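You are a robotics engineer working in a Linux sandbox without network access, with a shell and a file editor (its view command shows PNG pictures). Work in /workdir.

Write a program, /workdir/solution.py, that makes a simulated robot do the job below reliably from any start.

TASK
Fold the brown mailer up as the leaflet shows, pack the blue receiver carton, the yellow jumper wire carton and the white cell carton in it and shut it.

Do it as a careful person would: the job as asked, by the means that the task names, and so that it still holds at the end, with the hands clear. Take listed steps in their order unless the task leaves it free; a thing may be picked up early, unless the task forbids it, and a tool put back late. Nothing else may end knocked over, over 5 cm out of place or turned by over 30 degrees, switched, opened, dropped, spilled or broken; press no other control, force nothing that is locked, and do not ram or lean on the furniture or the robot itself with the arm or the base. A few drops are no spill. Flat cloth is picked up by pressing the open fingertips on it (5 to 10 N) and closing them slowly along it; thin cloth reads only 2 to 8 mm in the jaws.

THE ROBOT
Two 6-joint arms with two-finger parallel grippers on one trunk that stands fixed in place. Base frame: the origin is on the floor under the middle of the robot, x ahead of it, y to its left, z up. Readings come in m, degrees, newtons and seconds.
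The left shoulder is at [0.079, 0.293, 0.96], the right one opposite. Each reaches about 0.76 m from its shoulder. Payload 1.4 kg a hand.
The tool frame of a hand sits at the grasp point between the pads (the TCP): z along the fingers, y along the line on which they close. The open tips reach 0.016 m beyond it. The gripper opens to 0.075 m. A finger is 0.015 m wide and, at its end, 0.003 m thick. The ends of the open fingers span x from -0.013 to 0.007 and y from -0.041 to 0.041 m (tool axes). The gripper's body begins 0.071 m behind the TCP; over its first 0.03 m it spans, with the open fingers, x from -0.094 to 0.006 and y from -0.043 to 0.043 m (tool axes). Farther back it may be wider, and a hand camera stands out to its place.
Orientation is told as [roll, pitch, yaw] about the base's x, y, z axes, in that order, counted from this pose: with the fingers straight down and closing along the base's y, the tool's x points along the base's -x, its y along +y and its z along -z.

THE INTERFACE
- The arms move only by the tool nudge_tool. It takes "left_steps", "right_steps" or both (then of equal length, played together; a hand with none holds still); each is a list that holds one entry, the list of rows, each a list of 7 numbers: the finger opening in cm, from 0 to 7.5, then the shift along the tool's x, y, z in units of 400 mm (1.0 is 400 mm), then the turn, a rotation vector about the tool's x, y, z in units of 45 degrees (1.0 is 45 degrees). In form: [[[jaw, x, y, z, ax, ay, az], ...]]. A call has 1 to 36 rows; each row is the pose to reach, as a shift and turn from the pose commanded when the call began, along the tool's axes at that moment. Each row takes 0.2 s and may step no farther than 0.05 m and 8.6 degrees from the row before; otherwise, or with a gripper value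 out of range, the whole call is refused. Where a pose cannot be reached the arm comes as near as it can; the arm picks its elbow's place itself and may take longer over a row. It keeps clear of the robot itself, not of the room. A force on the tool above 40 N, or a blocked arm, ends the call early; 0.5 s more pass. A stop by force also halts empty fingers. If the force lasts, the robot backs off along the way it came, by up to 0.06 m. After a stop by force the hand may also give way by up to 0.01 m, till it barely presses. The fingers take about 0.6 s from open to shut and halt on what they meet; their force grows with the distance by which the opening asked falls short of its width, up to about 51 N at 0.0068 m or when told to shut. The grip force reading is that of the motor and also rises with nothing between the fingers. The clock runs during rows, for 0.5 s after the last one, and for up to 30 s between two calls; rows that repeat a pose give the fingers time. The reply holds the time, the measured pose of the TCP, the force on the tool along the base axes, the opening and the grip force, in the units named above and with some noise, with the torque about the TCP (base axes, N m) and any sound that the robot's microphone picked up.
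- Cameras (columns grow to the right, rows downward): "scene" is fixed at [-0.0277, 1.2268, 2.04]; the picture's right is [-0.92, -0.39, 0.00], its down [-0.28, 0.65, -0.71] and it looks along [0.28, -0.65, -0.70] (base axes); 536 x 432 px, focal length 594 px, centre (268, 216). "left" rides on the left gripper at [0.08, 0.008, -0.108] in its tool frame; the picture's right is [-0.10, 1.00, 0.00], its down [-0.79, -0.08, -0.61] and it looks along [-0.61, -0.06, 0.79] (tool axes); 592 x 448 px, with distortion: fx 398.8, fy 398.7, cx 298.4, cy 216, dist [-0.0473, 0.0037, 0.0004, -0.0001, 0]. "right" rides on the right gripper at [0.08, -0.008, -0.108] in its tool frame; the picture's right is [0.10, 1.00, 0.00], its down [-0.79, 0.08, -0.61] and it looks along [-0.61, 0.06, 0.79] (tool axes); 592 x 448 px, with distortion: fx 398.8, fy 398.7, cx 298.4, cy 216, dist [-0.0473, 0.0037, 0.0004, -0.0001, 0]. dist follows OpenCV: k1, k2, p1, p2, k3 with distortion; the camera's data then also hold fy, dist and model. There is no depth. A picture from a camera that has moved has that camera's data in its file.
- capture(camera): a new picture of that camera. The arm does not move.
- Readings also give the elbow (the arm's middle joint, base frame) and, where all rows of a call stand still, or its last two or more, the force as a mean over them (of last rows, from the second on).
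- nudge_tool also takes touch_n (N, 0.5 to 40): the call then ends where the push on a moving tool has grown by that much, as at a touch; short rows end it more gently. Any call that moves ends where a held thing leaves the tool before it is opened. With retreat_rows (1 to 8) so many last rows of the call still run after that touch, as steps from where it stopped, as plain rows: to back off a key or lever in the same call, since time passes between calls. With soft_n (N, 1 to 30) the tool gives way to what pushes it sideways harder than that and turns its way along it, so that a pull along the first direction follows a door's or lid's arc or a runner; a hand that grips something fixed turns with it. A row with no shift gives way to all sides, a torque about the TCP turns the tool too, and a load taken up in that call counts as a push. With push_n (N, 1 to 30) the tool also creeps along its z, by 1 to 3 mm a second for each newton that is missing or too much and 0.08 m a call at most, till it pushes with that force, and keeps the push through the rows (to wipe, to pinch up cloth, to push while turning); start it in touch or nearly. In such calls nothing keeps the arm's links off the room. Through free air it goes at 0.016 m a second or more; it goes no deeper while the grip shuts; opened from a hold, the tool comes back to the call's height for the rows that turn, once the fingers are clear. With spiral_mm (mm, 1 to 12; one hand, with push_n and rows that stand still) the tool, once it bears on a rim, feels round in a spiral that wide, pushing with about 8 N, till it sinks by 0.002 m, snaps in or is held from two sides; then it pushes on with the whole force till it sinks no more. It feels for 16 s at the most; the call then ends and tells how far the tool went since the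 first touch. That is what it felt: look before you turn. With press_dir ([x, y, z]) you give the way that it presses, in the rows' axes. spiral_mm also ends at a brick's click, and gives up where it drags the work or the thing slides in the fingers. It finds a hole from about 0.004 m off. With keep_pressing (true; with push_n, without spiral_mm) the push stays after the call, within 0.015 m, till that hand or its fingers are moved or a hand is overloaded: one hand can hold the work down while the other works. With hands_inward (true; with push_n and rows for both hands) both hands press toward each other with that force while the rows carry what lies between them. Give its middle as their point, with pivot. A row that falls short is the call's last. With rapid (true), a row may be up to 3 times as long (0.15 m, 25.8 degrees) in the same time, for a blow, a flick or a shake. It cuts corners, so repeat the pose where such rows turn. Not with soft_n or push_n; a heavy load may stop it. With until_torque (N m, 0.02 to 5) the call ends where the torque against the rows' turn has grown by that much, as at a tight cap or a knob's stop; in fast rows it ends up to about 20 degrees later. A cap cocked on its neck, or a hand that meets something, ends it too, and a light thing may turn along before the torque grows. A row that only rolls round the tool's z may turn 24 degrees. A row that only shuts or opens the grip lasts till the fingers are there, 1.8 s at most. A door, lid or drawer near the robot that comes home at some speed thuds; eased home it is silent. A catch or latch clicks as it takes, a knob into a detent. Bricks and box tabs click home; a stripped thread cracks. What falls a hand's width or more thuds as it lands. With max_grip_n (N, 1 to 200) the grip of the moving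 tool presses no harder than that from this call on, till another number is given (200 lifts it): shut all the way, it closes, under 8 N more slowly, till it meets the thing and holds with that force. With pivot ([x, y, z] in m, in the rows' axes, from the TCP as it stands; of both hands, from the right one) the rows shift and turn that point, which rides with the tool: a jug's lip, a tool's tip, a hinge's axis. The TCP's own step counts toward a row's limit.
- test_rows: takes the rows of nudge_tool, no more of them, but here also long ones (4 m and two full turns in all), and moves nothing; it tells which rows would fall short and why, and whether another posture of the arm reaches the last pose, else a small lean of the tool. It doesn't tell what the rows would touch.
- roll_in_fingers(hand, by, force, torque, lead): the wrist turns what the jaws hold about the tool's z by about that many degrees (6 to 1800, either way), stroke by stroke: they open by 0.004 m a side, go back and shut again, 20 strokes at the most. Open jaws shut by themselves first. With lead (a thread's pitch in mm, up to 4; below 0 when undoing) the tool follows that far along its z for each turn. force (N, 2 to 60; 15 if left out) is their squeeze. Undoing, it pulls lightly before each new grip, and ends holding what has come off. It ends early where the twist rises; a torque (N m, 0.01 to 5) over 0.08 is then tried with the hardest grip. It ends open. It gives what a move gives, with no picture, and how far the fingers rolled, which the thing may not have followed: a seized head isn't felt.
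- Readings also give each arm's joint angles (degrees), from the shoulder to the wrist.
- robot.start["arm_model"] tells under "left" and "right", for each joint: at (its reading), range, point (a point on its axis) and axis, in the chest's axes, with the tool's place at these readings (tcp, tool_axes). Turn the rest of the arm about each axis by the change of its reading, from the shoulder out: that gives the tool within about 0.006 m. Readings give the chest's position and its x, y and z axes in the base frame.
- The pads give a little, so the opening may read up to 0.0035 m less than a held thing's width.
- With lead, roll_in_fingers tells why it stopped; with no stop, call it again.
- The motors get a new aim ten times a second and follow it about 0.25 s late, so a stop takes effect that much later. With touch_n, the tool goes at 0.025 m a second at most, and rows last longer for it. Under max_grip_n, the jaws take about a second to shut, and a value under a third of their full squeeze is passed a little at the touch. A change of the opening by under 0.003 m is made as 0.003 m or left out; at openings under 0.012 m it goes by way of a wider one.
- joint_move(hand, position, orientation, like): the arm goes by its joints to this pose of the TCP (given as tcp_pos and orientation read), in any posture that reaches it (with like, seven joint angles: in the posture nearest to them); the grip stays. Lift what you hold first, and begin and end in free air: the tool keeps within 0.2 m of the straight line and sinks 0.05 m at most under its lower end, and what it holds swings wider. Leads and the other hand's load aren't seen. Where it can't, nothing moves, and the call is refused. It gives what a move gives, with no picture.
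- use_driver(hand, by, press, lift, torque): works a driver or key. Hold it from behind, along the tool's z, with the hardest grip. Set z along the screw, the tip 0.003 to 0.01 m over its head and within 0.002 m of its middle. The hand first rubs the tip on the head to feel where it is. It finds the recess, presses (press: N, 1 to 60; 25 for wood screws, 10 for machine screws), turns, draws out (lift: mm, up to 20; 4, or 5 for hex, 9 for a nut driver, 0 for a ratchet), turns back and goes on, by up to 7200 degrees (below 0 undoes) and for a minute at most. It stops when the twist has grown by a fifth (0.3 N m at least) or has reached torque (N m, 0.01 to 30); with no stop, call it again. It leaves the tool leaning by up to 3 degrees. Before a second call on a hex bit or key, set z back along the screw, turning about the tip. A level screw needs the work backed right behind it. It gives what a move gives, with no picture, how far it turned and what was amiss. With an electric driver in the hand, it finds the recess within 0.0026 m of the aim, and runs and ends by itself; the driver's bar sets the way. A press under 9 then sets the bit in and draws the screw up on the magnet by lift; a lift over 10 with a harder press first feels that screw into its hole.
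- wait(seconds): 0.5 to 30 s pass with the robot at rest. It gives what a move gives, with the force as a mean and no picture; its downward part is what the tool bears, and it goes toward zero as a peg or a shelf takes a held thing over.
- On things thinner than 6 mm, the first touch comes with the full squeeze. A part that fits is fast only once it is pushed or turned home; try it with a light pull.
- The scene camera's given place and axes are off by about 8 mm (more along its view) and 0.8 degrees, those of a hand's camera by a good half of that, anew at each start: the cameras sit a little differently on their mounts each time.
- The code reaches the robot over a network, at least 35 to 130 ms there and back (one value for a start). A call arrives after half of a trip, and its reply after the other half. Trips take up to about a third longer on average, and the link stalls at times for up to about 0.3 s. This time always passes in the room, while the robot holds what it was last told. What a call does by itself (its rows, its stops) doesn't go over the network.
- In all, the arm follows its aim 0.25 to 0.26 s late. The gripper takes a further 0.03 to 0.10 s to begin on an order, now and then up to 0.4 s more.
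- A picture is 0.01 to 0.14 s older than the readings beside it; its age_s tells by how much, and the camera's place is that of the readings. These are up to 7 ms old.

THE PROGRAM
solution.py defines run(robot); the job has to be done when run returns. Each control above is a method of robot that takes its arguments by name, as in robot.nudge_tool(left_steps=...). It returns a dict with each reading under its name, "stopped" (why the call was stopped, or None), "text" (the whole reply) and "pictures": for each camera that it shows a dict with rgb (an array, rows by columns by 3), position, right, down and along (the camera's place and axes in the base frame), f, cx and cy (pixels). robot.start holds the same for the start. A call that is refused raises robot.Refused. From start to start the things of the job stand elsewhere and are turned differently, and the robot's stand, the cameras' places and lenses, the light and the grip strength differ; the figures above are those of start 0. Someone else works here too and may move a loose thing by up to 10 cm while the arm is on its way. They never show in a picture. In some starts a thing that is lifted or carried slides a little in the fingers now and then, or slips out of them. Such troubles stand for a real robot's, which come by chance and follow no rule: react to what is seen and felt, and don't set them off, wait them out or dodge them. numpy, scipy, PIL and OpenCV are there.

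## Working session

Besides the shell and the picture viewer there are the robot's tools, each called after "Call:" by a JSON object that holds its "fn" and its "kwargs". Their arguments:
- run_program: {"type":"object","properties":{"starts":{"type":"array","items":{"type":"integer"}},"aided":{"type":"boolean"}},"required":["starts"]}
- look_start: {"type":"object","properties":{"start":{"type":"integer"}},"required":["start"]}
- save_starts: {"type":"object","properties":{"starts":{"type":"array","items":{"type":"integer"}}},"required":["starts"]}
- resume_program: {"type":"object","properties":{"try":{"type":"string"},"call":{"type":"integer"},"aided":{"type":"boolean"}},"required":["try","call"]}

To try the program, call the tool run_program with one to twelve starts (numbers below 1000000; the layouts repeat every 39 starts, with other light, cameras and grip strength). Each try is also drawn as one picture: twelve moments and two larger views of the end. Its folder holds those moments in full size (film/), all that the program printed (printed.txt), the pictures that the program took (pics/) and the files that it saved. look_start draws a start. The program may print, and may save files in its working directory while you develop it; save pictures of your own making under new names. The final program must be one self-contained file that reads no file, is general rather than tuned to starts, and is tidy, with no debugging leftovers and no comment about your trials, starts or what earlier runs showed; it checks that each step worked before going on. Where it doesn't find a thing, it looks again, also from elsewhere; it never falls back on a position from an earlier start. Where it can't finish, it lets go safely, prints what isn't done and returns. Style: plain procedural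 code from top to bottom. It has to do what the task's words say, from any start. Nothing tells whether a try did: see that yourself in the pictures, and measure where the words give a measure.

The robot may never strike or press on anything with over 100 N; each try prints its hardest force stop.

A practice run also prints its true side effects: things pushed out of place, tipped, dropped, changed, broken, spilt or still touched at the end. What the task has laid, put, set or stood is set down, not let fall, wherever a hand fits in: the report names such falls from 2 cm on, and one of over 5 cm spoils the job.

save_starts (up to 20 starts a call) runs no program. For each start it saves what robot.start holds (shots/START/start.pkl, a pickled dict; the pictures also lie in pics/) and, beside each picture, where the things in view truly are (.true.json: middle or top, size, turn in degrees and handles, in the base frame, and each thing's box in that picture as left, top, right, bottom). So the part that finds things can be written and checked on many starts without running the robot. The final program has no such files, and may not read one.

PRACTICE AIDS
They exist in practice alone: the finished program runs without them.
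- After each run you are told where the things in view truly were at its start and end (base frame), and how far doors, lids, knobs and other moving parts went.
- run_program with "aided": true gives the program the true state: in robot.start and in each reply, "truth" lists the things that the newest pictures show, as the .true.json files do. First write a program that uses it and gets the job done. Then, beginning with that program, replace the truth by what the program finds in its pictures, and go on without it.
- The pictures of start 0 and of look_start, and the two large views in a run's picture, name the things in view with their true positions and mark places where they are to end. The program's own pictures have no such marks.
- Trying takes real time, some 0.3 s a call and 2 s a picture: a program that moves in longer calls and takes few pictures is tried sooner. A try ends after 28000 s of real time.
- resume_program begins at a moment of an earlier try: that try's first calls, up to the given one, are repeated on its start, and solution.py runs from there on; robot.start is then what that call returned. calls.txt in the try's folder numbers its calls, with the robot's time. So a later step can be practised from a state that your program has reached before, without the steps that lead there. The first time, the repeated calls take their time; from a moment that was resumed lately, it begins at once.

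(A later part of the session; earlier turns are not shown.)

```bash
cd /workdir && wc -l src/*.py && cat e.py && cat src/a_core.py
```

```text
  376 src/a_core.py
   43 src/b_0model.py
  203 src/b_vision.py
  189 src/b_wtrack.py
   61 src/b_xcarton.py
  106 src/c_calib.py
  336 src/d_fold.py
  262 src/e_sides.py
  313 src/f_pack.py
  131 src/g_lid.py
   67 src/h_main.py
 2087 total
@guarded
def run(robot):
    restore(robot,'099','ears+'); hand='right'
    def at(ahead, out=0.072):
        return hand_at(hand, bench, (ahead, out, 0.034), 66, 3, 0, (0.0065, 0, 0))
    def bw(t): take('scene'); take('left'); log(t,true_angles()['back'],true_angles()['back ear+'],true_angles()['lid'])
    x, y = world["place"]
    carry(OTHER[hand], x - 0.035, y - 0.015)
    bench = bench_of()
    beside(hand)
    go(hand, hand_at(hand, bench, (0.02, 0.19, 0.09), 50, -10), at(0.085, 0.16), at(0.085), jaw=0.0, rest=1)
    settle(hand)
    for hold,f in ((0,2),(10,2),(30,2),(30,4)):
        go(hand, at(0.062), (at(0.055), way_on(hand, bench, (-f, 0, 0))), speed=0.03, rest=2); bw('push')
        if hold: world['robot'].wait(seconds=hold); bw('held')
        go(hand, at(0.075), speed=0.03,rest=3); bw('free'); world['robot'].wait(seconds=10); bw('later')
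    go(hand, at(0.07), at(0.075, 0.10), speed=0.03)
    go(hand, at(0.075, 0.16), hand_at(hand, bench, (0.02, 0.20, 0.09), 30, -5)); bw('away')
    carry(OTHER[hand], x, y); bw('carried')
import re
from contextlib import suppress
from functools import lru_cache
from itertools import permutations

import numpy as np
import cv2
from scipy.ndimage import map_coordinates
from scipy.optimize import least_squares
from scipy.spatial import ConvexHull
from scipy.spatial.distance import cdist
from scipy.spatial.transform import Rotation

HANDS = ("left", "right")
SIDE = {"left": -1, "right": 1}
TABLE = 0.740
BOARD = 0.003
TIP = np.array([0.0, 0.0, 0.016])
DOWN = np.diag([-1.0, 1.0, -1.0])
JOINTS = [0, 1, 3, 4, 5, 6]
STIFFNESS = np.array([80.0, 80.0, 80.0, 10.0, 10.0, 10.0])
FRICTION = np.radians([0.44, 1.47, 1.08, 1.28, 1.07, 1.02])
SAG = np.radians([0.0, -0.18, -0.18, 0.0, 0.0, 0.0])
X, Y, Z = np.eye(3)
GRIPPER_BODY = np.array([(x, y, z) for x in (-0.094, 0.008) for y in (-0.045, 0.045) for z in (-0.075, -0.107)])
GRIPPER_CAMERA = np.array([(x, y, z) for x in (0.072, 0.104) for y in (-0.022, 0.022) for z in (-0.12, -0.152)])

world = {}
arms = {}


class Unfinished(Exception):
    """A step that could not be done."""


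class Hindered(Exception):
    """A move that ended before its goal."""


# ---------------------------------------------------------------- geometry

def turn(vector):
    """The rotation matrix of a rotation vector."""
    return cv2.Rodrigues(np.asarray(vector, float))[0]


def spin(axis, degrees):
    return turn(np.asarray(axis, float) * np.radians(degrees))


def turn_of(matrix):
    return Rotation.from_matrix(matrix).as_rotvec()


def unit(vector):
    vector = np.asarray(vector, float)
    return vector / np.linalg.norm(vector, axis=-1, keepdims=True)


def frame(axes=np.eye(3), origin=(0, 0, 0)):
    result = np.eye(4)
    result[:3, :3] = axes
    result[:3, 3] = origin
    return result


def place(pose, points):
    return np.asarray(points, float) @ pose[:3, :3].T + pose[:3, 3]


def flat_frame(x, y, angle, z=TABLE):
    return frame(turn(Z * angle), (x, y, z))


def heading(pose):
    return np.arctan2(pose[1, 0], pose[0, 0])


def wrap(angle):
    return (angle + np.pi) % (2 * np.pi) - np.pi


def blend(a, b, share):
    step = turn_of(b[:3, :3] @ a[:3, :3].T)
    return frame(turn(step * share) @ a[:3, :3], a[:3, 3] + share * (b[:3, 3] - a[:3, 3]))


def gap(a, b):
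    """Distance in m and angle in degrees between two poses."""
    return (np.linalg.norm(a[:3, 3] - b[:3, 3]),
            np.degrees(np.linalg.norm(turn_of(a[:3, :3] @ b[:3, :3].T))))


def shifted(pose, step):
    return frame(pose[:3, :3], pose[:3, 3] + step)


# -------------------------------------------------------------- kinematics

def chain(hand, q):
    """A point and the direction of each joint's axis, and the pose of the fingertips, at the joint angles q."""
    arm = arms[hand]
    axes, origin = np.eye(3), arm["shift"]
    points, lines = np.empty((6, 3)), np.empty((6, 3))
    for i in range(6):
        point, line = arm["point"][i], arm["axis"][i]
        points[i], lines[i] = axes @ point + origin, axes @ line
        axes = axes @ turn(line * (q[i] - arm["at"][i]))
        origin = points[i] - axes @ point
    return points, lines, frame(axes, origin) @ arm["home"]


def forward(hand, q):
    return chain(hand, q)[2]


def jacobian_at(hand, q):
    points, lines, pose = chain(hand, q)
    return np.vstack([np.cross(lines, pose[:3, 3] - points).T, lines.T])


def inverse(hand, pose, q):
    """Joint angles near q for a pose of the fingertips, and by how much they miss it."""
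    low, high = arms[hand]["range"].T
    weight = np.array([1, 1, 1, 0.1, 0.1, 0.1])
    q = np.array(q, float)
    for _ in range(40):
        now = forward(hand, q)
        error = weight * np.r_[pose[:3, 3] - now[:3, 3], turn_of(pose[:3, :3] @ now[:3, :3].T)]
        if np.linalg.norm(error) < 1e-5:
            break
        jacobian = jacobian_at(hand, q) * weight[:, None]
        push = jacobian.T @ error
        jacobian[:, ((q <= low) & (push < 0)) | ((q >= high) & (push > 0))] = 0
        step = jacobian.T @ np.linalg.solve(jacobian @ jacobian.T + 1e-5 * np.eye(6), error)
        if np.abs(step).max() < 1e-6:
            break
        q = np.clip(q + step * min(1, 0.3 / np.abs(step).max()), low, high)
    return q, np.linalg.norm(error)


def read_pose(hand):
    reply = world["reply"]
    axes = Rotation.from_euler("xyz", reply[hand + "_orientation"], degrees=True).as_matrix() @ DOWN
    return frame(axes, reply[hand + "_tcp_pos"] + axes @ TIP + arms[hand]["shift"])


def read_joints(hand):
    q = np.radians(np.array(world["reply"][hand + "_joint angles"])[JOINTS])
    return inverse(hand, read_pose(hand), q)[0]


def true_pose(hand):
    """Where the fingertips are, by the readings and the calibration."""
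    return forward(hand, read_joints(hand) + arms[hand]["offset"])


def set_up(robot):
    world.update(robot=robot, reply=robot.start, clicks=0, carrying=None, holder=None, rolled=[], cartons={}, packed={},
                 angles={}, views=[], blanks=[])
    chest = np.array([0.0, 0.0, round(robot.start["chest position"][2], 3)])
    for hand in HANDS:
        model = robot.start["arm_model"][hand]
        axes = Rotation.from_matrix(np.array(model["tool_axes"]).T).as_matrix()
        arms[hand] = arm = {
            "at": np.radians(np.array(model["at"])[JOINTS]),
            "range": np.radians(np.array(model["range"])[JOINTS]),
            "point": np.array(model["point"])[JOINTS] + chest,
            "axis": unit(np.array(model["axis"])[JOINTS]),
            "home": frame(axes, model["tcp"] + chest + axes @ TIP),
            "offset": np.zeros(6),
            "shift": np.zeros(3),
            "lead": np.zeros(6),
            "force": np.zeros(6),
            "jaw": 0.075,
            "mount": camera_mount(hand),
        }
        arm["q"] = read_joints(hand)
        arm["goal"] = arm["sent"] = forward(hand, arm["q"])


def camera_mount(hand):
    """The nominal pose of a hand's camera in the frame of the fingertips."""
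    side = SIDE[hand]
    right, along = unit([0.1 * side, 1.0, 0.0]), unit([-0.6094, 0.0609 * side, 0.7905])
    axes = Rotation.from_matrix(np.array([right, np.cross(along, right), along]).T).as_matrix()
    return frame(axes, np.array([0.08, -0.008 * side, -0.108]) - TIP)


# ------------------------------------------------------------------ motion

def play(aims, **options):
    """One call of rows (commanded pose, opening) for each moving hand; tells what cut it short, if anything."""
    to_tcp, steps = frame(origin=-TIP), {}
    for hand, rows in aims.items():
        back = np.linalg.inv(arms[hand]["sent"] @ to_tcp)
        steps[hand + "_steps"] = [[]]
        for pose, jaw in rows[:36]:
            step = back @ pose @ to_tcp
            row = np.r_[100 * jaw, step[:3, 3] / 0.4, turn_of(step[:3, :3]) / np.radians(45)]
            steps[hand + "_steps"][0].append(row.tolist())
            arms[hand]["sent"], arms[hand]["jaw"] = pose, jaw
    reply = world["reply"] = world["robot"].nudge_tool(**steps, **options)
    world["clicks"] += reply["text"].count("click")
    return reply["stopped"] or ("a pose was out of reach" if "out of reach" in reply["text"] else "")


def send(aims, **options):
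    """Plays any number of rows. A stop also unloads the resting hand, which then gets its command again."""
    while any(aims.values()):
        aims, played = within_steps(aims), 36
        trouble = play(aims, **options)
        if trouble:
            resting = {hand: [(arms[hand]["sent"], arms[hand]["jaw"])] for hand in HANDS if hand not in aims}
            for _ in range(3):
                if all([adopt_pose(hand) for hand in HANDS]):
                    break
            if resting and play(within_steps(resting)) or "left the tool" not in trouble or world["carrying"]:
                for hand in aims:
                    synchronise(hand)
                raise Hindered(trouble)
            played = max(1, int((re.findall(r"row (\d+)", trouble) or [1])[0]) - 1)
        aims = {hand: rows[played:] for hand, rows in aims.items()}


def adopt_pose(hand):
    """Makes the pose that the arm is commanded to known, by a joint move to where it stands; tells whether that ran through."""
    pose = arms[hand]["sent"] = forward(hand, read_joints(hand))
    angles = Rotation.from_matrix(pose[:3, :3] @ DOWN).as_euler("xyz", degrees=True)
    position = place(pose, -TIP) - arms[hand]["shift"]
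    try:
        world["reply"] = world["robot"].joint_move(hand=hand, position=position.tolist(), orientation=angles.tolist(),
                                                   like=world["reply"][hand + "_joint angles"])
    except world["robot"].Refused:
        log("REFUSED joint move", hand)
        return True
    return not world["reply"]["stopped"]


def synchronise(hand):
    """Gives up the arm's goal for the pose in which it stands."""
    arm = arms[hand]
    arm.update(q=read_joints(hand) + arm["offset"], lead=np.zeros(6), force=np.zeros(6))
    arm["goal"] = forward(hand, arm["q"])
    adopt_pose(hand)


def command(hand):
    """The pose to ask for, so that the soft joints come to rest at their goal and bear the wanted force."""
    arm = arms[hand]
    low, high = arm["range"].T
    strain = jacobian_at(hand, arm["q"]).T @ arm["force"] / STIFFNESS
    q = arm["q"] - arm["offset"] + arm["lead"] + SAG + strain
    return forward(hand, np.clip(q, low + 0.002, high - 0.002))


def plan(hand, stops, speed, jaw):
    """Rows through poses or (pose, force or wrench) pairs, with a lead on each joint that makes up for its friction."""
    arm = arms[hand]
    rows = []
    for stop in stops:
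        pose, force = stop if isinstance(stop, tuple) else (stop, np.zeros(3))
        force = np.r_[force, np.zeros(6 - len(force))]
        begin, before = arm["goal"], arm["force"]
        distance, angle = gap(begin, pose)
        count = int(np.ceil(max(1, distance / (0.2 * speed) - 0.01, angle / 5.5, np.linalg.norm(force - before) / 3)))
        for share in np.arange(1, count + 1) / count:
            q = inverse(hand, blend(begin, pose, share), arm["q"])[0]
            limit = np.maximum(FRICTION, np.abs(arm["lead"]))
            arm["lead"] = np.clip(arm["lead"] + 8 * (q - arm["q"]), -limit, limit)
            if np.abs(q - arm["q"]).max() > 1e-3:
                arm["lead"] = np.clip(arm["lead"], -FRICTION, FRICTION)
            arm["q"], arm["force"] = q, before + share * (force - before)
            rows.append((command(hand), jaw))
        arm["goal"] = pose
    return rows


def within_steps(aims):
    """Splits rows, for all hands alike, wherever one would step too far."""
    result = {hand: [] for hand in aims}
    last = {hand: arms[hand]["sent"] for hand in aims}
    for row in zip(*aims.values()):
        now = dict(zip(aims, row))
        parts = max(int(np.ceil((np.array(gap(last[hand], now[hand][0])) / (0.045, 8.0)).max())) for hand in aims)
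        parts = max(parts, 1)
        for hand, (pose, jaw) in now.items():
            result[hand] += [(blend(last[hand], pose, (k + 1) / parts), jaw) for k in range(parts)]
            last[hand] = pose
    return result


def move(paths, speed=0.15, jaw=None, rest=0, **options):
    """Takes the fingertips of one hand or both through lists of poses."""
    aims = {}
    for hand, poses in paths.items():
        opening = jaw.get(hand) if isinstance(jaw, dict) else jaw
        rows = plan(hand, poses, speed, arms[hand]["jaw"] if opening is None else opening)
        aims[hand] = rows
    count = max(len(rows) for rows in aims.values()) + rest
    send({hand: rows + rows[-1:] * (count - len(rows)) for hand, rows in aims.items()}, **options)


def go(hand, *poses, speed=0.2, jaw=None, rest=0):
    move({hand: list(poses)}, speed, jaw, rest)


def settle(*hands, within=0.0012):
    """Corrects what friction has left of a move through free air."""
    for _ in range(4):
        aims = {}
        for hand in hands:
            arm = arms[hand]
            if gap(true_pose(hand), forward(hand, arm["q"]))[0] < within:
                continue
            error = arm["q"] - arm["offset"] - read_joints(hand)
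            held = (arm["lead"] + error) * np.sign(error)
            fresh = np.sign(error) * np.maximum(held, 0.85 * FRICTION)
            arm["lead"] = np.where(np.abs(error) > np.radians(0.1), fresh, arm["lead"] * 0.8)
            aims[hand] = [(command(hand), arm["jaw"])] * 3
        if not aims:
            return
        send(aims)


def tool(position, yaw=0.0, pitch=0.0, roll=0.0):
    """A pose of the fingertips: straight down, then rolled, pitched and turned."""
    return frame(spin(Z, yaw) @ spin(Y, pitch) @ spin(X, roll) @ DOWN, position)


def bearing(hand, point):
    base = arms[hand]["point"][0]
    return np.degrees(np.arctan2(point[1] - base[1], point[0] - base[0]))


def solve(hand, pose, margin=3.0):
    """Joint angles for a pose that keep clear of the joints' limits, or None."""
    low, high = arms[hand]["range"].T
    for twist in (0.0, 1.5, -1.5):
        q, miss = inverse(hand, pose, np.array([np.radians(bearing(hand, pose[:3, 3])), 0.6, 1.6, 0.9, 1.57, twist]))
        if miss < 1e-4 and np.minimum(q - low, high - q).min() > np.radians(margin):
            return q
    return None


def fits(hand, pose, margin=8.0):
    """Whether the arm reaches a pose with room to spare and the gripper stays clear of the robot's own shelf."""
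    corners = place(pose, np.vstack([GRIPPER_BODY, GRIPPER_CAMERA]))
    return bool(np.all((corners[:, 0] > 0.18) | (corners[:, 2] > 0.9) & (corners[:, 0] > 0.13))) and solve(hand, pose, margin) is not None


def joint_path(hand, begin, pose):
    """Poses from the joint angles begin to a pose, each joint turning evenly, no lower than the straight line."""
    end = solve(hand, pose, 0.5)
    if end is None:
        raise Hindered("a pose was out of reach")
    shares = np.linspace(0, 1, 2 + int(np.abs(end - begin).max() / 0.1))[1:]
    poses = [forward(hand, begin + (end - begin) * share) for share in shares]
    for stop, share in zip(poses, shares):
        stop[2, 3] = max(stop[2, 3], forward(hand, begin)[2, 3] * (1 - share) + pose[2, 3] * share)
    return poses


def follow(hand, path, speed, jaw, rest):
    """A move through free air. Where the arm ends far from its goal, it gets its command anew."""
    go(hand, *path, speed=speed, jaw=jaw, rest=rest)
    arm = arms[hand]
    if np.abs(read_joints(hand) + arm["offset"] - arm["q"]).max() > np.radians(2.5):
        log("ASTRAY", hand, np.degrees(read_joints(hand) + arm["offset"] - arm["q"]).round(1))
        row = arm["sent"], arm["jaw"]
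        adopt_pose(hand)
        send({hand: [row] * 3})


def travel(hand, pose, jaw=None, rest=0):
    follow(hand, joint_path(hand, arms[hand]["q"], pose), 0.25, jaw, rest)
```

```bash
cd /workdir && cat src/e_sides.py src/h_main.py
```

```text
# --------------------------------------------------------------- the sides
# Here the lid points ahead.

HOLDS = {"right": ((0.435, 0.155, 0.066), (0.44, 0.15, 0.044)), "left": ((0.42, 0.10, 0.044), (0.44, 0.15, 0.044))}
ROLLED = {"front ear": 89.5, "back ear": 89.5, "outer": 89.6, "top": 84.0, "inner": 96.0}


def way_on(hand, bench, direction):
    return bench[:3, :3] @ mirror(hand) @ direction


def beside(hand, jaw=0.0):
    travel(hand, hand_at(hand, bench_of(), (0, 0.22, 0.12), 45, -15), jaw)


def pinch(hand, pose, force=200):
    """Shuts the jaws and tells how thick the thing between them is."""
    move({hand: [pose]}, jaw=0.0, rest=5, max_grip_n=force)
    return world["reply"][hand + "_grip_width"]


def flap_stage(hand, bench, hinge, end, angle, radius, height, lean, pitch):
    """The shut fingers on the outside of a flap whose crease stands upright at the far (+1) or near (-1) end."""
    cos, sin = np.cos(np.radians(angle)), np.sin(np.radians(angle))
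    proud = 0.0035 + 0.005 * abs(cos)
    point = end * (0.054 - radius * sin + proud * cos), hinge + radius * cos + proud * sin, height
    return hand_at(hand, bench, point, lean, pitch), way_on(hand, bench, (-end * cos, -sin, 0)), 0.0


def fold_flap(hand, stage, approach, top, hold=20):
    """Folds a flap well past square and holds it there, so that it springs back to about square."""
    go(hand, *approach, jaw=0.0, speed=0.12, rest=1)
    settle(hand)
    go(hand, stage(-10)[0], speed=0.08)
    swing(hand, [stage(angle) for angle in np.linspace(5, top, 12)], 1.5, 6)
    mark("flap", hand)
    world["robot"].wait(seconds=hold)
    go(hand, *[stage(angle)[0] for angle in np.linspace(top - 10, 62, 6)], backed_off(stage(62)[0], 0.07), speed=0.08)


def fold_back_ear(hand):
    """Folds the back ear in from the side, under the wing."""
    def stage(angle):
        height = np.interp(angle, (0, 80), (0.02, 0.03))
        give = 0.001 if world["rolled"] else np.interp(angle, (-10, 25, 70, 120), (0.006, 0.003, 0.004, 0.009))
        return flap_stage(hand, shifted(bench, give * bench[:3, 0]), 0.0873, 1, angle,
                          np.interp(angle, (-35, -10), (0.045, 0.037)), height,
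                          np.interp(angle, (0, 90), (60, 52)), np.interp(angle, (0, 50, 130), (-5, -15, -40)))

    bench = held_for(hand)
    beside(hand)
    fold_flap(hand, stage, [backed_off(stage(-35)[0], 0.07), stage(-35)[0]], 149 if world["rolled"] else 168)
    world["angles"]["back ear" + SIGN[hand]] = 92.0


def fold_front_ear(hand):
    def stage(angle):
        return flap_stage(hand, bench, 0.0873, -1, angle, 0.037, 0.036, 28, np.interp(angle, (-20, 20, 90, 140), (-22, -27, -20, -12)))

    bench = held_for(hand)
    travel(hand, hand_at(hand, bench, (-0.05, 0.17, 0.12), 30, -25), 0.0)
    fold_flap(hand, stage, [shifted(stage(-20)[0], 0.045 * Z), stage(-20)[0]], 147)
    world["angles"]["front ear" + SIGN[hand]] = 90.0


def right_back_wall(hand):
    """Pushes the back wall upright from behind, under the wing."""
    def at(ahead, out=0.072):
        return hand_at(hand, bench, (ahead, out, 0.034), 66, 3, 0, (0.0065, 0, 0))

    held_for(hand)
    x, y = world["place"]
    carry(OTHER[hand], x - 0.035, y - 0.015)
    bench = bench_of()
    beside(hand)
    go(hand, hand_at(hand, bench, (0.02, 0.19, 0.09), 50, -10), at(0.085, 0.16), at(0.085), jaw=0.0, rest=1)
    settle(hand)
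    go(hand, at(0.062), (at(0.055), way_on(hand, bench, (-2, 0, 0))), speed=0.03, rest=2)
    mark("upright", hand)
    go(hand, at(0.07), at(0.075, 0.10), speed=0.03)
    go(hand, at(0.075, 0.16), hand_at(hand, bench, (0.02, 0.20, 0.09), 30, -5))
    world["angles"]["back"] = 87.0
    carry(OTHER[hand], x, y)


def roll_stage(hand, bench, outer, rolled, lean, jaw=None, outside=None):
    """The inner fingertip on the inner wall, which has rolled so far on the outer wall."""
    def toward(angle):
        return np.array([np.cos(np.radians(angle)), np.sin(np.radians(angle))])

    total = outer + rolled
    radius = np.interp(rolled, (100, 150), (0.042, 0.054))
    out, up = (np.array([0.0909, 0.0015]) + 0.063 * toward(outer) + 0.0067 * toward(outer + min(rolled, 90))
               + radius * toward(total) + 0.0025 * toward(total - 90))
    jaw = outside - out - 0.001 if jaw is None else jaw
    ahead, pitch = (np.interp(total, (60, 150), ends) for ends in ((0, 0.02), (-25, -44)))
    pose = hand_at(hand, bench, (ahead, out, up), lean, pitch, 0, (0.004, -jaw / 2 - 0.001, 0))
    return pose, across(hand, bench, min(total, 185)), jaw


def palm_press(hand, bench, force, lean=0.0):
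    """The pose astride a rolled wall in which the palm bears on its top, and the wrench for that."""
    pose = hand_at(hand, bench, (0.023, 0.087, 0.011), lean, -44)
    return pose, np.r_[-force * Z, np.cross(pose[:3, :3] @ (0.006, 0, -0.085), -force * Z)]


def lift_side(hand):
    """Swings a side wall up by its cut edge."""
    def lifted(angle, out=0.0):
        return hand_at(hand, bench, on_arc(0.0909, 0.116 + out, angle, 0, 0.0015), 48, -20, 0, (0, 0.02, 0))

    bench, begin = held_for(hand), angle_of("outer" + SIGN[hand])
    if begin < 10:
        get_under(hand, bench, 0.2203, 0.04, 7)
    else:
        travel(hand, lifted(10, 0.05), 0.04)
    go(hand, *[(lifted(a), across(hand, bench, a)) for a in np.linspace(10, 88, 12)], speed=0.08, rest=2)
    go(hand, *[lifted(a) for a in np.linspace(88, 35, 6)], lifted(35, 0.04), speed=0.1)
    world["angles"]["outer" + SIGN[hand]] = 60.0


def roll_side(hand):
    """Rolls the inner wall down over the ears and pinches the two walls together."""
    def stage(*values):
        return roll_stage(hand, bench, *values)

    bench = held_for(hand)
    first = stage(30, 0, 55, 0)[0]
    travel(hand, shifted(backed_off(first, 0.06), 0.02 * Z), 0.0)
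    go(hand, backed_off(first, 0.04), rest=1)
    go(hand, first, speed=0.08)
    force = swing(hand, [stage(45, 0, 55, 0), stage(60, 0, 48, 0), stage(75, 0, 40, 0), stage(90, 0, 35, 0),
                         stage(90, 15, 30, 0.015), stage(90, 30, 25, 0.02), stage(90, 45, 20, 0.03),
                         stage(90, 60, 15, 0.045), stage(90, 75, 8, 0.06)], 1, 6)
    mark("r75", hand)
    swing(hand, [stage(90, rolled, 0, None, outside) for rolled, outside in
                 ((90, 0.108), (105, 0.108), (120, 0.104), (135, 0.097), (150, 0.095), (155, 0.095))], force, 8)
    mark("r155", hand)
    astride = palm_press(hand, bench, 0)[0]
    for jaw in (0.027, 0.02, 0.013):
        go(hand, (shifted(astride, way_on(hand, bench, (0, 0.004 - jaw / 2, 0))), -2 * Z), jaw=jaw, rest=2)
    fine("j13")
    pinch(hand, astride)
    aside = (true_pose(hand) - astride)[:3, 3] @ bench[:3, 1]
    world["box"] = shifted(world["box"], aside * bench[:3, 1])
    go(hand, palm_press(hand, bench_of(), 5), rest=1)
    fine("pinched")


def latch(hand):
    """Rolls a side wall and presses it down with the palm till its tabs click into their slots."""
    clicks = world["clicks"]
    roll_side(hand)
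    checkpoint("astride" + SIGN[hand])
    free_front()
    bench = bench_of()
    for lean, press, squeeze in ((-5, 20, 10), (-7, 23, 14), (-2, 23, 5), (-5, 23, 8)):
        pinch(hand, palm_press(hand, bench, 0))
        fine("hard")
        go(hand, palm_press(hand, bench, press, lean), rest=2)
        fine("palm")
        pinch(hand, palm_press(hand, bench, press, lean), squeeze)
        fine("eased")
        if world["clicks"] > clicks:
            pinch(hand, palm_press(hand, bench, 18), 20)
            fine("home")
            world["rolled"].append(hand)
            world["angles"].update({name + SIGN[hand]: angle for name, angle in ROLLED.items()}, front=89.0, back=89.0)
            break
    astride = palm_press(hand, bench, 0)[0]
    go(hand, astride, rest=1)
    go(hand, shifted(astride, 0.005 * Z), jaw=0.03, rest=3)
    go(hand, backed_off(shifted(astride, 0.03 * Z), 0.05), hand_at(hand, bench, (-0.06, 0.13, 0.13), 5, -30), speed=0.12)


def front_grip(hand, box, out, rise=0.0):
    """The hand astride the front wall, so far to its own side."""
    wall = box @ frame(spin(Z, 90)) @ frame(spin(Y, -2), (-0.054, 0, 0))
    return hand_at(hand, wall, (0, out + 0.4 * rise, 0.038 + rise), 0, -40, -90)


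def reaches_front(hand, out, *boxes):
    return all(fits(hand, front_grip(hand, box, out, rise), 4) for box in boxes for rise in (0, 0.075))


def hold_front(hand, x, y, out=0.044):
    """Pinches the front wall and takes the mailer to a place."""
    travel(hand, front_grip(hand, world["box"], out, 0.075), 0.036)
    grip = front_grip(hand, world["box"], out)
    go(hand, grip, speed=0.1, rest=1)
    settle(hand)
    world["holder"] = hand
    if not 0.0012 < pinch(hand, grip, 30) < 0.006:
        raise Hindered("the front wall isn't between the fingers")
    carry(hand, x, y)


def carry(hand, x, y):
    """Slides the mailer in the hand to a place, with its lid ahead, and holds it down there."""
    box, target = world["box"], flat_frame(x, y, -np.pi / 2)
    grip = np.linalg.inv(box) @ arms[hand]["goal"]
    shares = np.linspace(0, 1, 3 + int(gap(box, target)[1] / 10))
    path = [frame(blend(box, target, share)[:3, :3], blend(box, target, share ** 2)[:3, 3]) for share in shares]
    go(hand, *[shifted(stop @ grip, 0.004 * Z) for stop in path], speed=0.06, rest=1)
    settle(hand)
    go(hand, target @ grip, (target @ grip, -8 * Z), speed=0.03, rest=2)
    world.update(box=target, place=np.array([x, y]))


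def bring_mailer(x, y, out):
    """Takes the mailer to a place with whichever hand can do that, and lets go."""
    boxes = world["box"], flat_frame(x, y, -np.pi / 2)
    ways = [(hand, aside) for hand in HANDS for aside in (out, 0.01, -0.03) if reaches_front(hand, aside, *boxes)]
    hand, out = (ways or [("left", out)])[0]
    travel_round(OTHER[hand], park_pose(OTHER[hand]))
    hold_front(hand, x, y, out)
    free_front()
    look(hand)


def free_front():
    hand, world["holder"] = world["holder"], None
    if hand:
        pose = arms[hand]["goal"]
        go(hand, pose, rest=1)
        go(hand, pose, jaw=0.036, rest=2)
        go(hand, backed_off(shifted(pose, 0.03 * Z), 0.07), speed=0.12)
        stand_by(hand)


def stands_at(x, y, within, degrees):
    distance, angle = gap(world["box"], flat_frame(x, y, -np.pi / 2))
    return distance < within and angle < degrees


def held_for(hand):
    """Has the other hand hold the mailer where this hand's work is within reach; gives the bench frame."""
    x, y, out = HOLDS[hand][len(world["rolled"]) == 2]
    for _ in range(4):
        gripping = world["holder"] == OTHER[hand] and world["reply"][OTHER[hand] + "_grip_width"] > 0.0008
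        if gripping and stands_at(x, y, 0.02, 7):
            return bench_of()
        if world["holder"]:
            free_front()
            look(hand)
        if not stands_at(x, y, 0.2, 30) or not reaches_front(OTHER[hand], out, world["box"]):
            bring_mailer(x, y, 0.01)
        hold_front(OTHER[hand], x, y, out)
        stand_by(hand)
        look(hand)
    raise Hindered("the mailer can't be brought to the work place")


def fold_side(hand):
    sign = SIGN[hand]
    work(hand, fold_back_ear, ("back ear" + sign, "back"), 68)
    work(hand, fold_front_ear, ("front ear" + sign, "back ear" + sign, "back"), 68)
    checkpoint("ears" + sign)
    work(hand, right_back_wall, ("back",), 84)
    work(hand, lift_side, ("outer" + sign,), 35)
    checkpoint("lifted" + sign)
    work(hand, latch, ("inner" + sign, "top" + sign, "outer" + sign), done=lambda: hand in world["rolled"])
# ------------------------------------------------------------------ the job

def choose_place():
    """Keeps the work within the stretch of table on which the things lie."""
    outline = outline_at(world["box"])
    corners = np.vstack([footprint(name, pose) for name, pose in world["cartons"].items()])
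    world["near"] = min(walls_outline()[:, 0].min(), corners[:, 0].min())
    world["far"] = max(outline[:, 0].max(), corners[:, 0].max(), 0.62)
    world["right"] = min(-0.15, min(pose[1, 3] for pose in world["cartons"].values()))
    world["place"] = np.array([np.clip(world["far"] - 0.235, 0.4, 0.43), 0.13])


def stage_found():
    find_mailer()
    find_cartons(*CARTONS)
    choose_place()


def stage_placed():
    clear_cartons()
    for _ in range(3):
        place_blank()
        if calibrate_again():
            break
        stand_by(*HANDS)
        look("right")


def stage_back():
    stand_by(*HANDS)
    work("left", raise_back_wall, ("back",), 70)


def stage_front():
    work("right", raise_front_wall, ("front", "back"), 72)


def stage_right():
    fold_side("right")


def stage_left():
    fold_side("left")


def stage_packed():
    pack()


def stage_wings():
    stand_by("left")
    look("left")
    for hand in ("right", "left"):
        work(hand, fold_wing, ("wing" + SIGN[hand], "lid"), 83)


def stage_tuck():
    work("right", crease_tuck, ("tuck", "lid"), 35)


def stage_shut():
    work("left", shut_lid, ("lid", "tuck"), 92)
    for hand in HANDS:
        travel(hand, park_pose(hand))


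STAGES = ["found", "placed", "back", "front", "right", "left", "packed", "wings", "tuck", "shut"]
```

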